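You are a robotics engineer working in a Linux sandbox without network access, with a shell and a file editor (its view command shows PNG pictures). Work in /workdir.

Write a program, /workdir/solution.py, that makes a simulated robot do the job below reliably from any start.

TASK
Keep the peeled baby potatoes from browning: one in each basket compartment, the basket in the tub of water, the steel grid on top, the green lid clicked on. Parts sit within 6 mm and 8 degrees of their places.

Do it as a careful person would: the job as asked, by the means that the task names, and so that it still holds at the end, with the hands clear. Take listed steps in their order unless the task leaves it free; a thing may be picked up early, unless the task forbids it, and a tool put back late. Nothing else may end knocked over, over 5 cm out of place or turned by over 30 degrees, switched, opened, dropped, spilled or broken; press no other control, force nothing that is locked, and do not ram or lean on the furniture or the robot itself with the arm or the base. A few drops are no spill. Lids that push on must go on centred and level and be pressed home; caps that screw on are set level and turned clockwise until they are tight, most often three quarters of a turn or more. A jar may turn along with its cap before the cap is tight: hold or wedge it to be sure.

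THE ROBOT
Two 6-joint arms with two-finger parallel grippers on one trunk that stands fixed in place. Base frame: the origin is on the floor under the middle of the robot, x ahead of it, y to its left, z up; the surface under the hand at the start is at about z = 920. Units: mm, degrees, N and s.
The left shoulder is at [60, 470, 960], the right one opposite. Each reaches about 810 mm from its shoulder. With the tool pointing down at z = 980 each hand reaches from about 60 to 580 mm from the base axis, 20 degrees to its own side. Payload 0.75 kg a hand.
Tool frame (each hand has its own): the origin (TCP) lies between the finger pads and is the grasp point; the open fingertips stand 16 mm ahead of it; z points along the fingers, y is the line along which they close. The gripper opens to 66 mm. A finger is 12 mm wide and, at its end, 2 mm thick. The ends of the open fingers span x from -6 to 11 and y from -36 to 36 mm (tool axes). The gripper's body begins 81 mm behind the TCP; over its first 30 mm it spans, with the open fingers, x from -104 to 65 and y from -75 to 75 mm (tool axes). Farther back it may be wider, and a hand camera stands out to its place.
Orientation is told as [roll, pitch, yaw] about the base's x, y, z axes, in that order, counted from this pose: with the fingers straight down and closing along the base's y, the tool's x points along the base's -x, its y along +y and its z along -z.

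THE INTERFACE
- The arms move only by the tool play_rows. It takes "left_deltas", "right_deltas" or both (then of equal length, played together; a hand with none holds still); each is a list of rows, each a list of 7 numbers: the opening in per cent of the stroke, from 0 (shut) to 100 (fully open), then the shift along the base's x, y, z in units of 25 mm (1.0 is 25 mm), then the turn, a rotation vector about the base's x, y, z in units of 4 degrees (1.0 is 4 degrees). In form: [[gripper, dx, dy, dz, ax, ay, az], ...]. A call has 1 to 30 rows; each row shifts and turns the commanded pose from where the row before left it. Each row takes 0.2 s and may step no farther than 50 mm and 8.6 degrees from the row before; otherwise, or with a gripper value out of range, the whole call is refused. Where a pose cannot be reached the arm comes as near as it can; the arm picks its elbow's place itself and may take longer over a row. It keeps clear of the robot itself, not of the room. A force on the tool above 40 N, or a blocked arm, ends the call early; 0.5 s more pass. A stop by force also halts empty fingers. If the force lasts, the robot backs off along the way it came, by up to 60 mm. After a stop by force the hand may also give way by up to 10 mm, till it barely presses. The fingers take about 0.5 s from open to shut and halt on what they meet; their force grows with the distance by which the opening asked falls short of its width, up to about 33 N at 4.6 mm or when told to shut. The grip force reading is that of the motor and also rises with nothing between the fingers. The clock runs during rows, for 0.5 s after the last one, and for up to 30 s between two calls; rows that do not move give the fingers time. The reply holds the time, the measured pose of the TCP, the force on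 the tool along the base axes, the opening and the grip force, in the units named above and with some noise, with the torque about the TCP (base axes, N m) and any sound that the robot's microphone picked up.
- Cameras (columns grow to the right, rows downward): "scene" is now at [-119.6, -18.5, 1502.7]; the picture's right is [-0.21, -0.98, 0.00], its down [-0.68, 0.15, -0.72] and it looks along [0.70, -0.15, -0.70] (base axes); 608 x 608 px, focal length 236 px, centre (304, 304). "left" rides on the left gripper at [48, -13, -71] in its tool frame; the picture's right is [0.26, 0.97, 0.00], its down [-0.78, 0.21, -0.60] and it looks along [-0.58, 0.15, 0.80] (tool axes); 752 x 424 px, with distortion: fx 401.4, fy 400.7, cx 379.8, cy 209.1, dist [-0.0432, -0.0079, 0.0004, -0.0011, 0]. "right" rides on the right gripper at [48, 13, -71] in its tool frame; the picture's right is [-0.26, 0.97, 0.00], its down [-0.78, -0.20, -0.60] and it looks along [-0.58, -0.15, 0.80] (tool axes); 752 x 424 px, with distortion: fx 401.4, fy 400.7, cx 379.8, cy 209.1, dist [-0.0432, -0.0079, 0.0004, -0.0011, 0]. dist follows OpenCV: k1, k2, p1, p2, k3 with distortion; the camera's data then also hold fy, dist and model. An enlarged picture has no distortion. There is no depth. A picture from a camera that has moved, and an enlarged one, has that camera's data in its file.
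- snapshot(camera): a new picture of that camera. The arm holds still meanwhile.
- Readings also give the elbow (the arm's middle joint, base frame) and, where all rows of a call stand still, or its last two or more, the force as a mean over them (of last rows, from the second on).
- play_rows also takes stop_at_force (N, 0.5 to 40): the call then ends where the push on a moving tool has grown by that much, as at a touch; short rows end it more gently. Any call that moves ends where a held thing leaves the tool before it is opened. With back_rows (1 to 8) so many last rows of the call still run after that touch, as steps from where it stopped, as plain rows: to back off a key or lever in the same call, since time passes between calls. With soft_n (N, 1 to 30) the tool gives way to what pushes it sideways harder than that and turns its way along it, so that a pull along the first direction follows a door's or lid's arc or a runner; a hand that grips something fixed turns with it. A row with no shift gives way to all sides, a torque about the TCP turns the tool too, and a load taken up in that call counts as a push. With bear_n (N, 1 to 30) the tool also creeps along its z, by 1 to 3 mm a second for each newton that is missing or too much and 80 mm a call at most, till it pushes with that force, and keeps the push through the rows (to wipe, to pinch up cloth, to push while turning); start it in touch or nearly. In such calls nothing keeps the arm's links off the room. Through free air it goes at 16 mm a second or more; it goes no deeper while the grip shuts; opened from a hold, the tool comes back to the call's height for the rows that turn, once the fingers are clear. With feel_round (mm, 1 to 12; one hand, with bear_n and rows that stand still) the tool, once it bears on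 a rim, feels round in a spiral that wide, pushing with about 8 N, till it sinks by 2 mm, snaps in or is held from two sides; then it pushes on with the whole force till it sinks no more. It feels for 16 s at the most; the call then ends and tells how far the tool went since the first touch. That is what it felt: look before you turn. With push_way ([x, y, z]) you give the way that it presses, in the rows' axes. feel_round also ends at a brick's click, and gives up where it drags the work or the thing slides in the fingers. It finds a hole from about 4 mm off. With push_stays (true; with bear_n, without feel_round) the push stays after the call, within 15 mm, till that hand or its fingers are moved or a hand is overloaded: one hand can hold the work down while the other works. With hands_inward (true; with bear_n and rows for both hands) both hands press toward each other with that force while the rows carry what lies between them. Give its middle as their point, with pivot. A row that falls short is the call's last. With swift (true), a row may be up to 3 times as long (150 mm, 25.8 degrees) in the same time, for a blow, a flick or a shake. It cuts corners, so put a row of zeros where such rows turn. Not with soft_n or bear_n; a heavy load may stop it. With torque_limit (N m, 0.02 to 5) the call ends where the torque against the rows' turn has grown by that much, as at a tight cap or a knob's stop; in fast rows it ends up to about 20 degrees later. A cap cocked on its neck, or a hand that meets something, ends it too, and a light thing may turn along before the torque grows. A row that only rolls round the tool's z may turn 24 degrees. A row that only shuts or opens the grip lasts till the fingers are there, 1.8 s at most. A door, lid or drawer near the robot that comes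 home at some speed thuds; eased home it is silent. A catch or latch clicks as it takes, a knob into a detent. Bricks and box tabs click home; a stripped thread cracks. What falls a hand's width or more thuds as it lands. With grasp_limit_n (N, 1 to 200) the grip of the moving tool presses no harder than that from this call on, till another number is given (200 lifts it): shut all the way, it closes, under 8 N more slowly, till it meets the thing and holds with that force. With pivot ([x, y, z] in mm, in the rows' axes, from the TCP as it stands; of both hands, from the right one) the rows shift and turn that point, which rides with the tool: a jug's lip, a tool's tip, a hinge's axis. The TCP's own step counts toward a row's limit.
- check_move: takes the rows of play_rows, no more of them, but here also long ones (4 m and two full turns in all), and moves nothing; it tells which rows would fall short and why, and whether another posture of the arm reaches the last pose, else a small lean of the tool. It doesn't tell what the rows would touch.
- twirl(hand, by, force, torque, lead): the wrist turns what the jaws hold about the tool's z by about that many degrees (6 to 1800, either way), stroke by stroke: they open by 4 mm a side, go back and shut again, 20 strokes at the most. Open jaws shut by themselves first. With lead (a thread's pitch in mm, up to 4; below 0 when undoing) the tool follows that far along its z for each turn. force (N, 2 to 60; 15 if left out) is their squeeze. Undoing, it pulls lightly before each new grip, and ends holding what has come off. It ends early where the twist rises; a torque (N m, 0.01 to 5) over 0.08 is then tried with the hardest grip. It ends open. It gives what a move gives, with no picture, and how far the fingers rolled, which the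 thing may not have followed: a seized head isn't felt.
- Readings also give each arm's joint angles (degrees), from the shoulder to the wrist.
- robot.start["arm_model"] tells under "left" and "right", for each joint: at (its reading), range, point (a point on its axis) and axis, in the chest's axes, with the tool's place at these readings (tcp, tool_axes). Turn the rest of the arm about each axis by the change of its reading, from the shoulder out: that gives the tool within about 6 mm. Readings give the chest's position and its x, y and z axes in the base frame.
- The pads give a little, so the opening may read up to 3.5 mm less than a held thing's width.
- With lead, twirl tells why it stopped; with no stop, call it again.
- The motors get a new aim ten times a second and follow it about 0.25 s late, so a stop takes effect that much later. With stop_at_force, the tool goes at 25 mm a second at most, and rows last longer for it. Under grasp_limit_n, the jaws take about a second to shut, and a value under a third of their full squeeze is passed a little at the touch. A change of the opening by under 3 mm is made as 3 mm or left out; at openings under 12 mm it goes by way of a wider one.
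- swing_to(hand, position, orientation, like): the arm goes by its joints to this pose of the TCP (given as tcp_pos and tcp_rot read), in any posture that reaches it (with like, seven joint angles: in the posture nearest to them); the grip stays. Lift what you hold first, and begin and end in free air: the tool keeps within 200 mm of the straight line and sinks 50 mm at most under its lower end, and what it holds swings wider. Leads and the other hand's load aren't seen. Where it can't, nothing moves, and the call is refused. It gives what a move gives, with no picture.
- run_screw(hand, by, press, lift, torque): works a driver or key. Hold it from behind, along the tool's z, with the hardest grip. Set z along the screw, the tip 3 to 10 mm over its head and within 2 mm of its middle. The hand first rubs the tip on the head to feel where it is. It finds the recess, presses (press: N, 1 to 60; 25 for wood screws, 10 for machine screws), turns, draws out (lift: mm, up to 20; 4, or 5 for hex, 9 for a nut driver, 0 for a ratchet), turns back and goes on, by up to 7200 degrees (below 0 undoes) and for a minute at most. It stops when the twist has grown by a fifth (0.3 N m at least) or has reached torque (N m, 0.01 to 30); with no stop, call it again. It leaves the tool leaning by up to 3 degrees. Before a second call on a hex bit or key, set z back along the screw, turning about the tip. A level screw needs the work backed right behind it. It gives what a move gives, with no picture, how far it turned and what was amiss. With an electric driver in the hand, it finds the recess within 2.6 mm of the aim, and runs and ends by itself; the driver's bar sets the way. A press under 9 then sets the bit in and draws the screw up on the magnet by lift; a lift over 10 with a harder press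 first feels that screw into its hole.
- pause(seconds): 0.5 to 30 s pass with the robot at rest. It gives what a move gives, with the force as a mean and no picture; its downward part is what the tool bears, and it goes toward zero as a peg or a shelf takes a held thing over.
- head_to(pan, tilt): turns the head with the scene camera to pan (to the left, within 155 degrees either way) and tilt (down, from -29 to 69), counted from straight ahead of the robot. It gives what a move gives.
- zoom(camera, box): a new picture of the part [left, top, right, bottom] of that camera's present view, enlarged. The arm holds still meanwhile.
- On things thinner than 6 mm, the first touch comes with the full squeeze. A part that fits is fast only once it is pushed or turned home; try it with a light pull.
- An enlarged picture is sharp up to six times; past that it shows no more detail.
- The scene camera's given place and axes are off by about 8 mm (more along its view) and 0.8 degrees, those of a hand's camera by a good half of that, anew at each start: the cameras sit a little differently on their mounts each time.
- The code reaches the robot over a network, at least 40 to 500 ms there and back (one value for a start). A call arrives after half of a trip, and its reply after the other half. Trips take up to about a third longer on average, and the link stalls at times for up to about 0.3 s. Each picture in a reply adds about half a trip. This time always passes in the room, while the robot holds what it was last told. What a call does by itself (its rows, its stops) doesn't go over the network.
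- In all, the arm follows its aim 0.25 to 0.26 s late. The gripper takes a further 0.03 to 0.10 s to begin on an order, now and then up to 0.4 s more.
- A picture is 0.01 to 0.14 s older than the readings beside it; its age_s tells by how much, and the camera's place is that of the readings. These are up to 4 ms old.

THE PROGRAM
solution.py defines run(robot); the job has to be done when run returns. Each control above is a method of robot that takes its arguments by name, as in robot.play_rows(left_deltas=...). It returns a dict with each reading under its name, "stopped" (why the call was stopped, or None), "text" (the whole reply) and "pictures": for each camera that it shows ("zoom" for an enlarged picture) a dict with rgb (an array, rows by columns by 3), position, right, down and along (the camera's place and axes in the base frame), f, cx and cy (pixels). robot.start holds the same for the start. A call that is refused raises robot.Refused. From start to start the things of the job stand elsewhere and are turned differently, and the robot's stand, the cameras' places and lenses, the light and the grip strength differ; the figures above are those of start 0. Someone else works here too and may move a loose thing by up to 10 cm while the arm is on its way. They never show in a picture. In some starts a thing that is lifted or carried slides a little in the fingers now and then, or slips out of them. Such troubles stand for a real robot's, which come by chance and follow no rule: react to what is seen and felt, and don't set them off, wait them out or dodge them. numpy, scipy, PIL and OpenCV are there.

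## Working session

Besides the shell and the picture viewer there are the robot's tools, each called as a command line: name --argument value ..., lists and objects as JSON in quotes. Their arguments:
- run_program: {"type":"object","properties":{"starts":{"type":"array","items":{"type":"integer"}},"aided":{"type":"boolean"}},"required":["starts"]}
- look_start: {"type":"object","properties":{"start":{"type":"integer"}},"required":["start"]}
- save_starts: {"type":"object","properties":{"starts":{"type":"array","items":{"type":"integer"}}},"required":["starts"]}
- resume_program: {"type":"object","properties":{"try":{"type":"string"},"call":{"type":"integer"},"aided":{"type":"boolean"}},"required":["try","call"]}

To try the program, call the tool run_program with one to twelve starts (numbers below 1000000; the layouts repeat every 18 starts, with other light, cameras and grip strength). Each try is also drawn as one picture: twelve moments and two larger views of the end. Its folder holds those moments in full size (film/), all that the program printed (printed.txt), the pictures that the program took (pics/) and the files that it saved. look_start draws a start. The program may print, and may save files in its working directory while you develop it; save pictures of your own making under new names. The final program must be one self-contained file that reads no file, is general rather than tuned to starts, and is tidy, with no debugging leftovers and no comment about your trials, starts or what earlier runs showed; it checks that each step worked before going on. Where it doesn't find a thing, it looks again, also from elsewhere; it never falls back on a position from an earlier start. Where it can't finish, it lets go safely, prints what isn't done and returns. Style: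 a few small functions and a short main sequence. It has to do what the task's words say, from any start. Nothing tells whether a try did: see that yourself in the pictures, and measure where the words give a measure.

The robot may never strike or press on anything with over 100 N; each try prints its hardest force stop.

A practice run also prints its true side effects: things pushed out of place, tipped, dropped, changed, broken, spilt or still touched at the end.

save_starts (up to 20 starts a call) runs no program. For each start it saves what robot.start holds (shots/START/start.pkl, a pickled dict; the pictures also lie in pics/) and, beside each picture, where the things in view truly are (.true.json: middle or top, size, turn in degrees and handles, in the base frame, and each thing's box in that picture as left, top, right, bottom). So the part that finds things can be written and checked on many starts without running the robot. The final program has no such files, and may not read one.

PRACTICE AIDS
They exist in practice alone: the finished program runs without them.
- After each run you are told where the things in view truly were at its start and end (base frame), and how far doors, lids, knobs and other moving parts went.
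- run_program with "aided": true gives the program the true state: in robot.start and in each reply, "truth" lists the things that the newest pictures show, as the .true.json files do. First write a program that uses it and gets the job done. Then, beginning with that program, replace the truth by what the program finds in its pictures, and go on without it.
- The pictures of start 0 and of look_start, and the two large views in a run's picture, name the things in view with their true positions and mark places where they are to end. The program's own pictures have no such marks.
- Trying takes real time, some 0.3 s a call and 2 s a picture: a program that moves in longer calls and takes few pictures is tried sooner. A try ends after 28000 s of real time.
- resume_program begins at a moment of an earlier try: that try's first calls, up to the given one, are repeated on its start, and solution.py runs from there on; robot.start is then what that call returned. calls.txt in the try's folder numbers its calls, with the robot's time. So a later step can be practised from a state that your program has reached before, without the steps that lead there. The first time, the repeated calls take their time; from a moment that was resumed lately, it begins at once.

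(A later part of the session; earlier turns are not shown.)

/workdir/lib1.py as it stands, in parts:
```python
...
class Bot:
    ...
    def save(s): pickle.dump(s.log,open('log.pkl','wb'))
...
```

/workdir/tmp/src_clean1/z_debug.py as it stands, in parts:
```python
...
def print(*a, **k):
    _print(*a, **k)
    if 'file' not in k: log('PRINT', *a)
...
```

View /workdir/tmp/x.png

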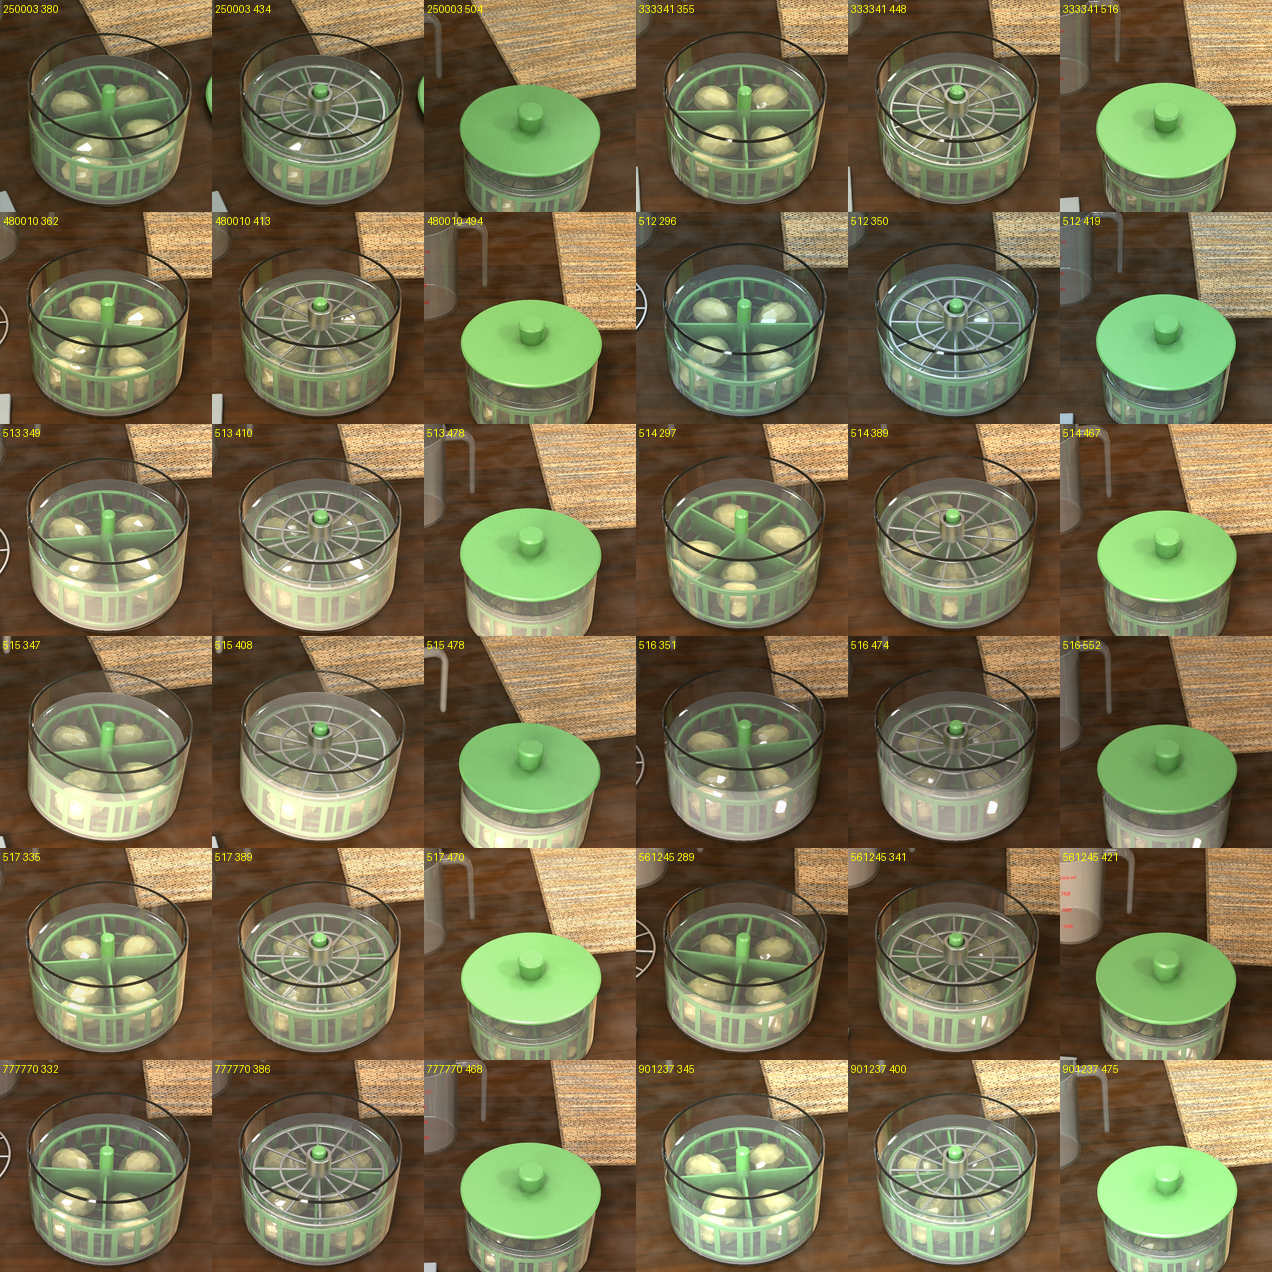

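```bash
cd /workdir && ls runs/028_start333341 runs/028_start333341/pics | head -120; cut -c1-220 runs/028_start333341/calls.txt | head -150
```

```text
runs/028_start333341:
calls.txt
film
film.png
pics
printed.txt
solution.py

runs/028_start333341/pics:
000_left.json
000_left.png
000_right.json
000_right.png
000_scene.json
000_scene.png
005_zoom.json
005_zoom.png
006_zoom.json
006_zoom.png
007_zoom.json
007_zoom.png
008_zoom.json
008_zoom.png
009_zoom.json
009_zoom.png
010_zoom.json
010_zoom.png
014_left.json
014_left.png
017_left.json
017_left.png
019_left.json
019_left.png
022_left.json
022_left.png
024_left.json
024_left.png
027_left.json
027_left.png
030_zoom.json
030_zoom.png
031_zoom.json
031_zoom.png
034_right.json
034_right.png
036_right.json
036_right.png
039_right.json
039_right.png
043_right.json
043_right.png
046_right.json
046_right.png
052_right.json
052_right.png
056_zoom.json
056_zoom.png
057_zoom.json
057_zoom.png
058_zoom.json
058_zoom.png
059_zoom.json
059_zoom.png
060_zoom.json
060_zoom.png
061_zoom.json
061_zoom.png
062_zoom.json
062_zoom.png
063_zoom.json
063_zoom.png
067_left.json
067_left.png
085_zoom.json
085_zoom.png
103_zoom.json
103_zoom.png
104_zoom.json
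104_zoom.png
105_zoom.json
105_zoom.png
106_zoom.json
106_zoom.png
110_left.json
110_left.png
123_zoom.json
123_zoom.png
141_zoom.json
141_zoom.png
142_zoom.json
142_zoom.png
143_zoom.json
143_zoom.png
144_zoom.json
144_zoom.png
148_left.json
148_left.png
164_zoom.json
164_zoom.png
181_zoom.json
181_zoom.png
182_zoom.json
182_zoom.png
183_zoom.json
183_zoom.png
184_zoom.json
184_zoom.png
187_right.json
187_right.png
188_zoom.json
188_zoom.png
191_right.json
191_right.png
252_zoom.json
252_zoom.png
253_zoom.json
253_zoom.png
254_zoom.json
254_zoom.png
255_zoom.json
1 4.6 s play_rows
2 5.3 s swing_to
3 6.3 s swing_to
4 6.4 s zoom
5 6.5 s zoom
6 7.6 s zoom
7 8.6 s zoom
8 10.0 s zoom
9 11.1 s zoom
10 16.6 s play_rows
11 16.7 s snapshot
12 21.7 s play_rows
13 21.7 s snapshot
14 26.6 s play_rows
15 26.6 s snapshot
16 30.8 s play_rows
17 30.8 s snapshot
18 34.1 s play_rows
19 34.1 s snapshot
20 38.4 s play_rows
21 38.6 s snapshot
22 45.5 s play_rows
23 45.5 s zoom
24 46.0 s zoom
25 51.1 s play_rows
26 51.2 s snapshot
27 55.8 s play_rows
28 55.9 s snapshot
29 60.9 s play_rows
30 61.0 s snapshot
31 67.9 s play_rows
32 71.8 s play_rows
33 71.9 s snapshot
34 75.8 s play_rows
35 75.9 s snapshot
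36 83.1 s play_rows
37 89.6 s play_rows
38 91.8 s play_rows
39 91.9 s snapshot
40 99.3 s play_rows
41 102.6 s play_rows
42 102.7 s zoom
43 103.2 s zoom
44 103.3 s zoom
45 103.5 s zoom
46 103.6 s zoom
47 104.1 s zoom
48 104.2 s zoom
49 104.3 s zoom
50 111.8 s play_rows
51 113.6 s play_rows
52 113.7 s snapshot
53 114.7 s play_rows
54 115.6 s play_rows
55 116.6 s play_rows
56 117.5 s play_rows
57 118.5 s play_rows
58 119.4 s play_rows
59 121.6 s play_rows
60 122.7 s play_rows
61 123.8 s play_rows
62 125.0 s play_rows
63 131.7 s play_rows
64 138.2 s play_rows
65 139.2 s play_rows
66 139.2 s zoom
67 140.6 s play_rows
68 141.6 s play_rows
69 142.5 s play_rows
70 143.4 s play_rows
71 144.4 s play_rows
72 145.3 s play_rows
73 146.3 s play_rows
74 147.2 s play_rows
75 148.4 s play_rows
76 149.3 s play_rows
77 150.3 s play_rows
78 151.2 s play_rows
79 152.2 s play_rows
80 153.1 s play_rows
81 159.5 s play_rows
82 159.5 s zoom
83 160.0 s zoom
84 160.1 s zoom
85 160.2 s zoom
86 167.6 s play_rows
87 169.0 s play_rows
88 169.0 s snapshot
89 170.0 s play_rows
90 171.0 s play_rows
91 171.9 s play_rows
92 172.8 s play_rows
93 173.8 s play_rows
94 174.7 s play_rows
95 176.9 s play_rows
96 178.1 s play_rows
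97 179.2 s play_rows
98 180.3 s play_rows
99 184.1 s play_rows
100 184.2 s zoom
101 185.5 s play_rows
102 186.4 s play_rows
103 187.4 s play_rows
104 188.3 s play_rows
105 189.3 s play_rows
106 190.2 s play_rows
107 191.2 s play_rows
108 192.1 s play_rows
109 193.5 s play_rows
110 194.4 s play_rows
111 195.3 s play_rows
112 196.3 s play_rows
113 197.2 s play_rows
114 198.2 s play_rows
115 204.3 s play_rows
116 204.4 s zoom
117 204.9 s zoom
118 205.0 s zoom
119 205.1 s zoom
120 212.6 s play_rows
121 215.2 s play_rows
122 215.2 s snapshot
123 216.2 s play_rows
124 217.2 s play_rows
125 218.1 s play_rows
126 219.1 s play_rows
127 220.0 s play_rows
128 220.9 s play_rows
129 223.1 s play_rows
130 224.2 s play_rows
131 225.4 s play_rows
132 226.5 s play_rows
133 233.2 s play_rows
134 239.7 s play_rows
135 241.9 s play_rows
136 241.9 s zoom
137 243.3 s play_rows
138 244.2 s play_rows
139 245.2 s play_rows
140 246.2 s play_rows
141 247.1 s play_rows
142 248.0 s play_rows
143 249.0 s play_rows
144 249.9 s play_rows
145 251.1 s play_rows
146 252.0 s play_rows
147 253.0 s play_rows
148 253.9 s play_rows
149 254.9 s play_rows
150 255.8 s play_rows
```

```bash
cd /workdir && ls runs/028_start333341/pics/*.png | awk -F/ '{print $NF}' | awk -F_ '$1>=340 && $1<=450' | tr '\n' ' '; python3 - <<'E'
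from PIL import Image, ImageDraw
import glob,os
fs=[f for f in sorted(glob.glob('runs/028_start333341/pics/*.png')) if 350<=int(os.path.basename(f)[:3])<=420]
W=420;H=260
n=len(fs);cols=4;rows=(n+cols-1)//cols
M=Image.new('RGB',(cols*W,rows*H))
for i,f in enumerate(fs):
    im=Image.open(f).convert('RGB');im.thumbnail((W,H))
    ImageDraw.Draw(im).text((2,2),os.path.basename(f),fill=(255,255,0))
    M.paste(im,((i%cols)*W,(i//cols)*H))
M.save('tmp/y.png');print(M.size)
E
```

```text
354_zoom.png 355_zoom.png 356_zoom.png 357_zoom.png 358_zoom.png 361_left.png 380_zoom.png 381_zoom.png 382_zoom.png 383_zoom.png 384_zoom.png 385_zoom.png 388_left.png 413_zoom.png 415_zoom.png 424_zoom.png 447_zoom.png 448_zoom.png 449_zoom.png 450_zoom.png (1680, 1040)
```

View /workdir/tmp/y.png

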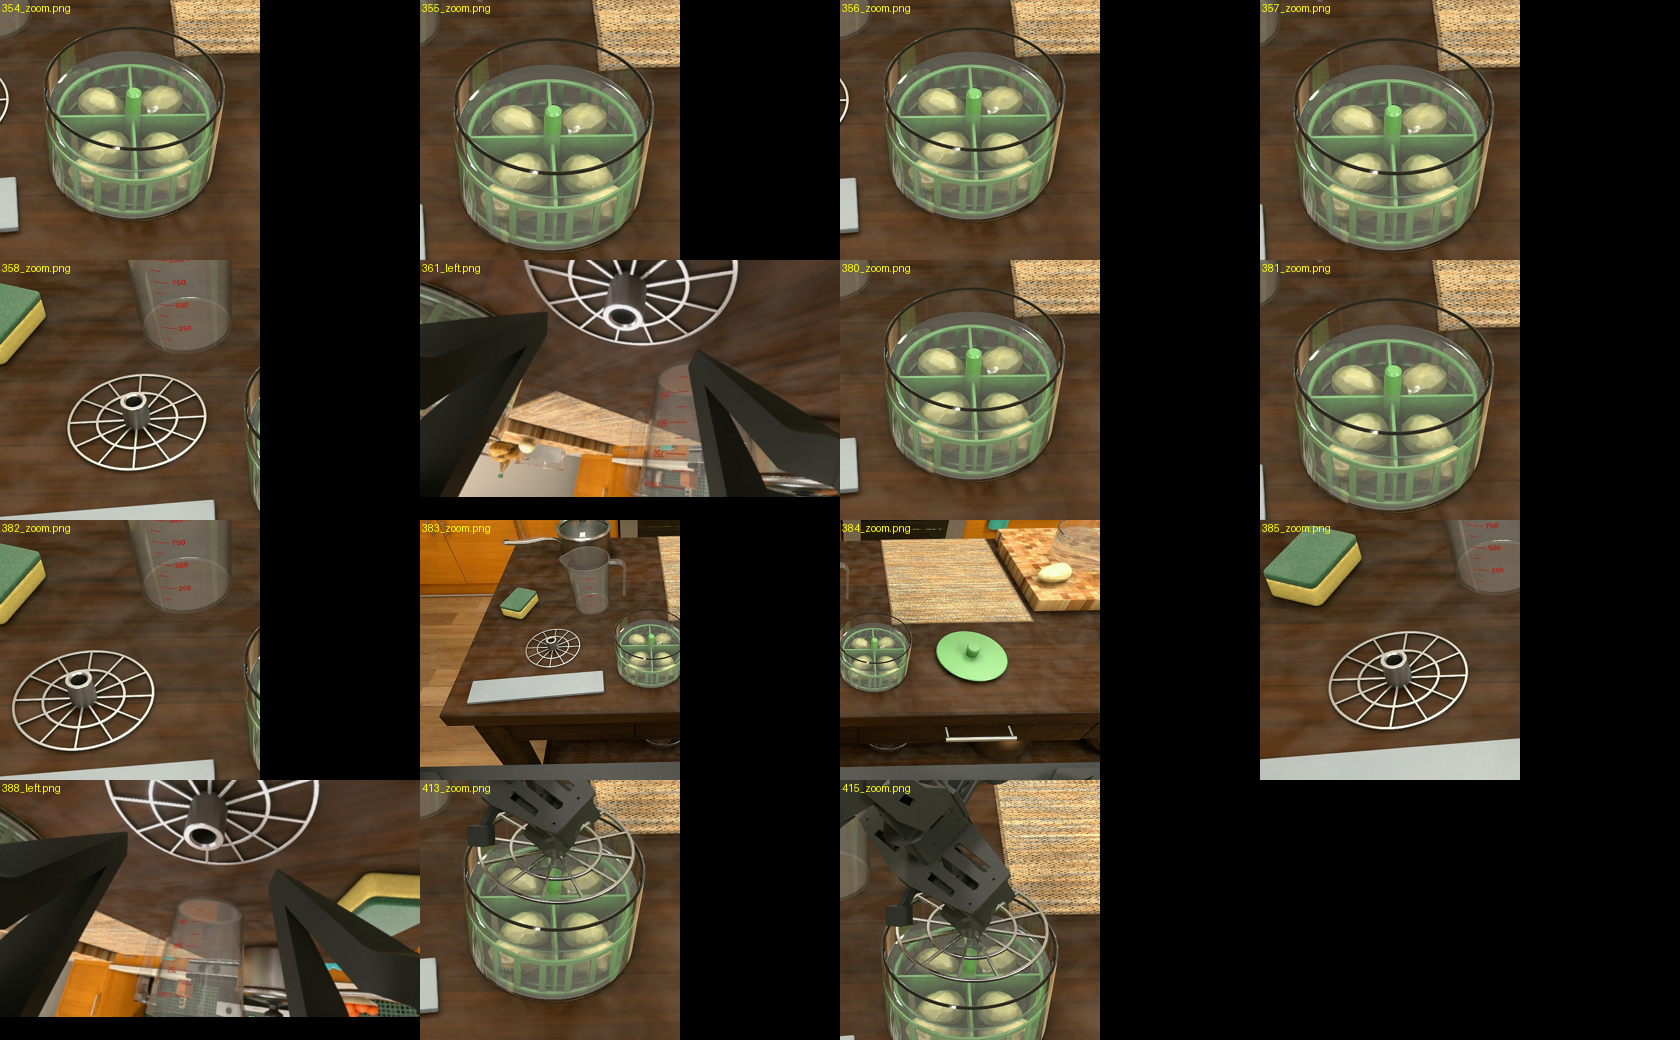

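```bash
cd /workdir && cmp solution.py runs/028_start333341/solution.py && echo same; grep -n "open(\|np.load\|pickle\|imread\|imwrite\|\.save(\|truth" solution.py; grep -n "#" solution.py | head -60; tail -60 solution.py
```

```text
same
23:# ---------------------------------------------------------------- poses
85:# ---------------------------------------------------------------- arm geometry
160:# ---------------------------------------------------------------- pictures
216:# ---------------------------------------------------------------- shapes of the parts (origin: middle of the underside)
268:# ---------------------------------------------------------------- finding round parts
372:# ---------------------------------------------------------------- finding potatoes
449:# ---------------------------------------------------------------- one arm
453:JOINT_STIFFNESS = np.array([240, 240, 240, 60, 60, 60.0])  # N m a radian
454:SAG, FRICTION = 0.16, 0.1  # degrees by which a joint trails its aim, for each N m of load
455:# Joint offsets, joint give under load, camera mount, shift of the shoulder.
588:# ---------------------------------------------------------------- the workplace as seen
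715:# ---------------------------------------------------------------- keeping clear
774:# ---------------------------------------------------------------- calibrating the arms
829:# ---------------------------------------------------------------- choosing grips and ways
832:FULL_BASKET, SHOULDER_STRENGTH = 2.1, 9.6  # N, N m
1002:# ---------------------------------------------------------------- taking, carrying and letting go
1068:# ---------------------------------------------------------------- potatoes
1156:# ---------------------------------------------------------------- basket, grid and lid
1158:GRIP_PLAY = [2.3, 2.3, 6, 5, 5, 5]  # how far a held part may lie from where the grip puts it
1284:# ---------------------------------------------------------------- the job
    for force in range(5, 34, 4):
        if force < 18 or not clicked(cell):
            arm.press(force)
            cell.pressed = force > 16
    withdraw(arm)


def close_lid(cell):
    """True if the lid has been pressed home and has clicked; else moves it nearer or presses it."""
    look_again(cell, "lid")
    offset = cell.place_of("lid") - upright(cell.parts["tub"], TABLE + SEATS["lid"])[:3, 3]
    if norm(offset) < 6 and tilt(cell.parts["lid"]) < 1.3:
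        if cell.pressed and clicked(cell):
            return True
        press_lid(cell)
        return False
    cell.pressed = False
    for arm in cell.arms.values():
        arm.heard = ""
    if offset[2] < -40:
        look_again(cell, "tub")
    deliver(cell, "lid", upright(cell.parts["tub"], TABLE + SEATS["lid"])[:3, 3])


# ---------------------------------------------------------------- the job

def get_ready(cell):
    survey(cell)
    for arm in cell.arms.values():
        calibrate(cell, arm)
    return True


def persist(cell, step, rounds):
    """Repeats a step, each time from a fresh look with the hands clear, until it sees its work done."""
    for _ in range(rounds):
        try:
            park(cell)
            if step(cell):
                return True
        except cell.failures as trouble:
            print(f"Starting the step anew: {trouble}.")
            for arm in cell.arms.values():
                let_go(cell, arm)
    return False


STEPS = [("finding the parts", get_ready, 3), ("a potato in each compartment", fill_basket, 18),
         ("the basket in the tub", sink_basket, 10), ("the grid on top", lay_grid, 9), ("the lid clicked on", close_lid, 10)]


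def run(robot):
    cell = Cell(robot)
    for done, (_, step, rounds) in enumerate(STEPS):
        if not persist(cell, step, rounds):
            print("Not done:", "; ".join(name for name, _, _ in STEPS[done:]))
            with suppress(*cell.failures):
                park(cell)
            return
    print("Done: the potatoes are under water, under the grid and the lid.")
```

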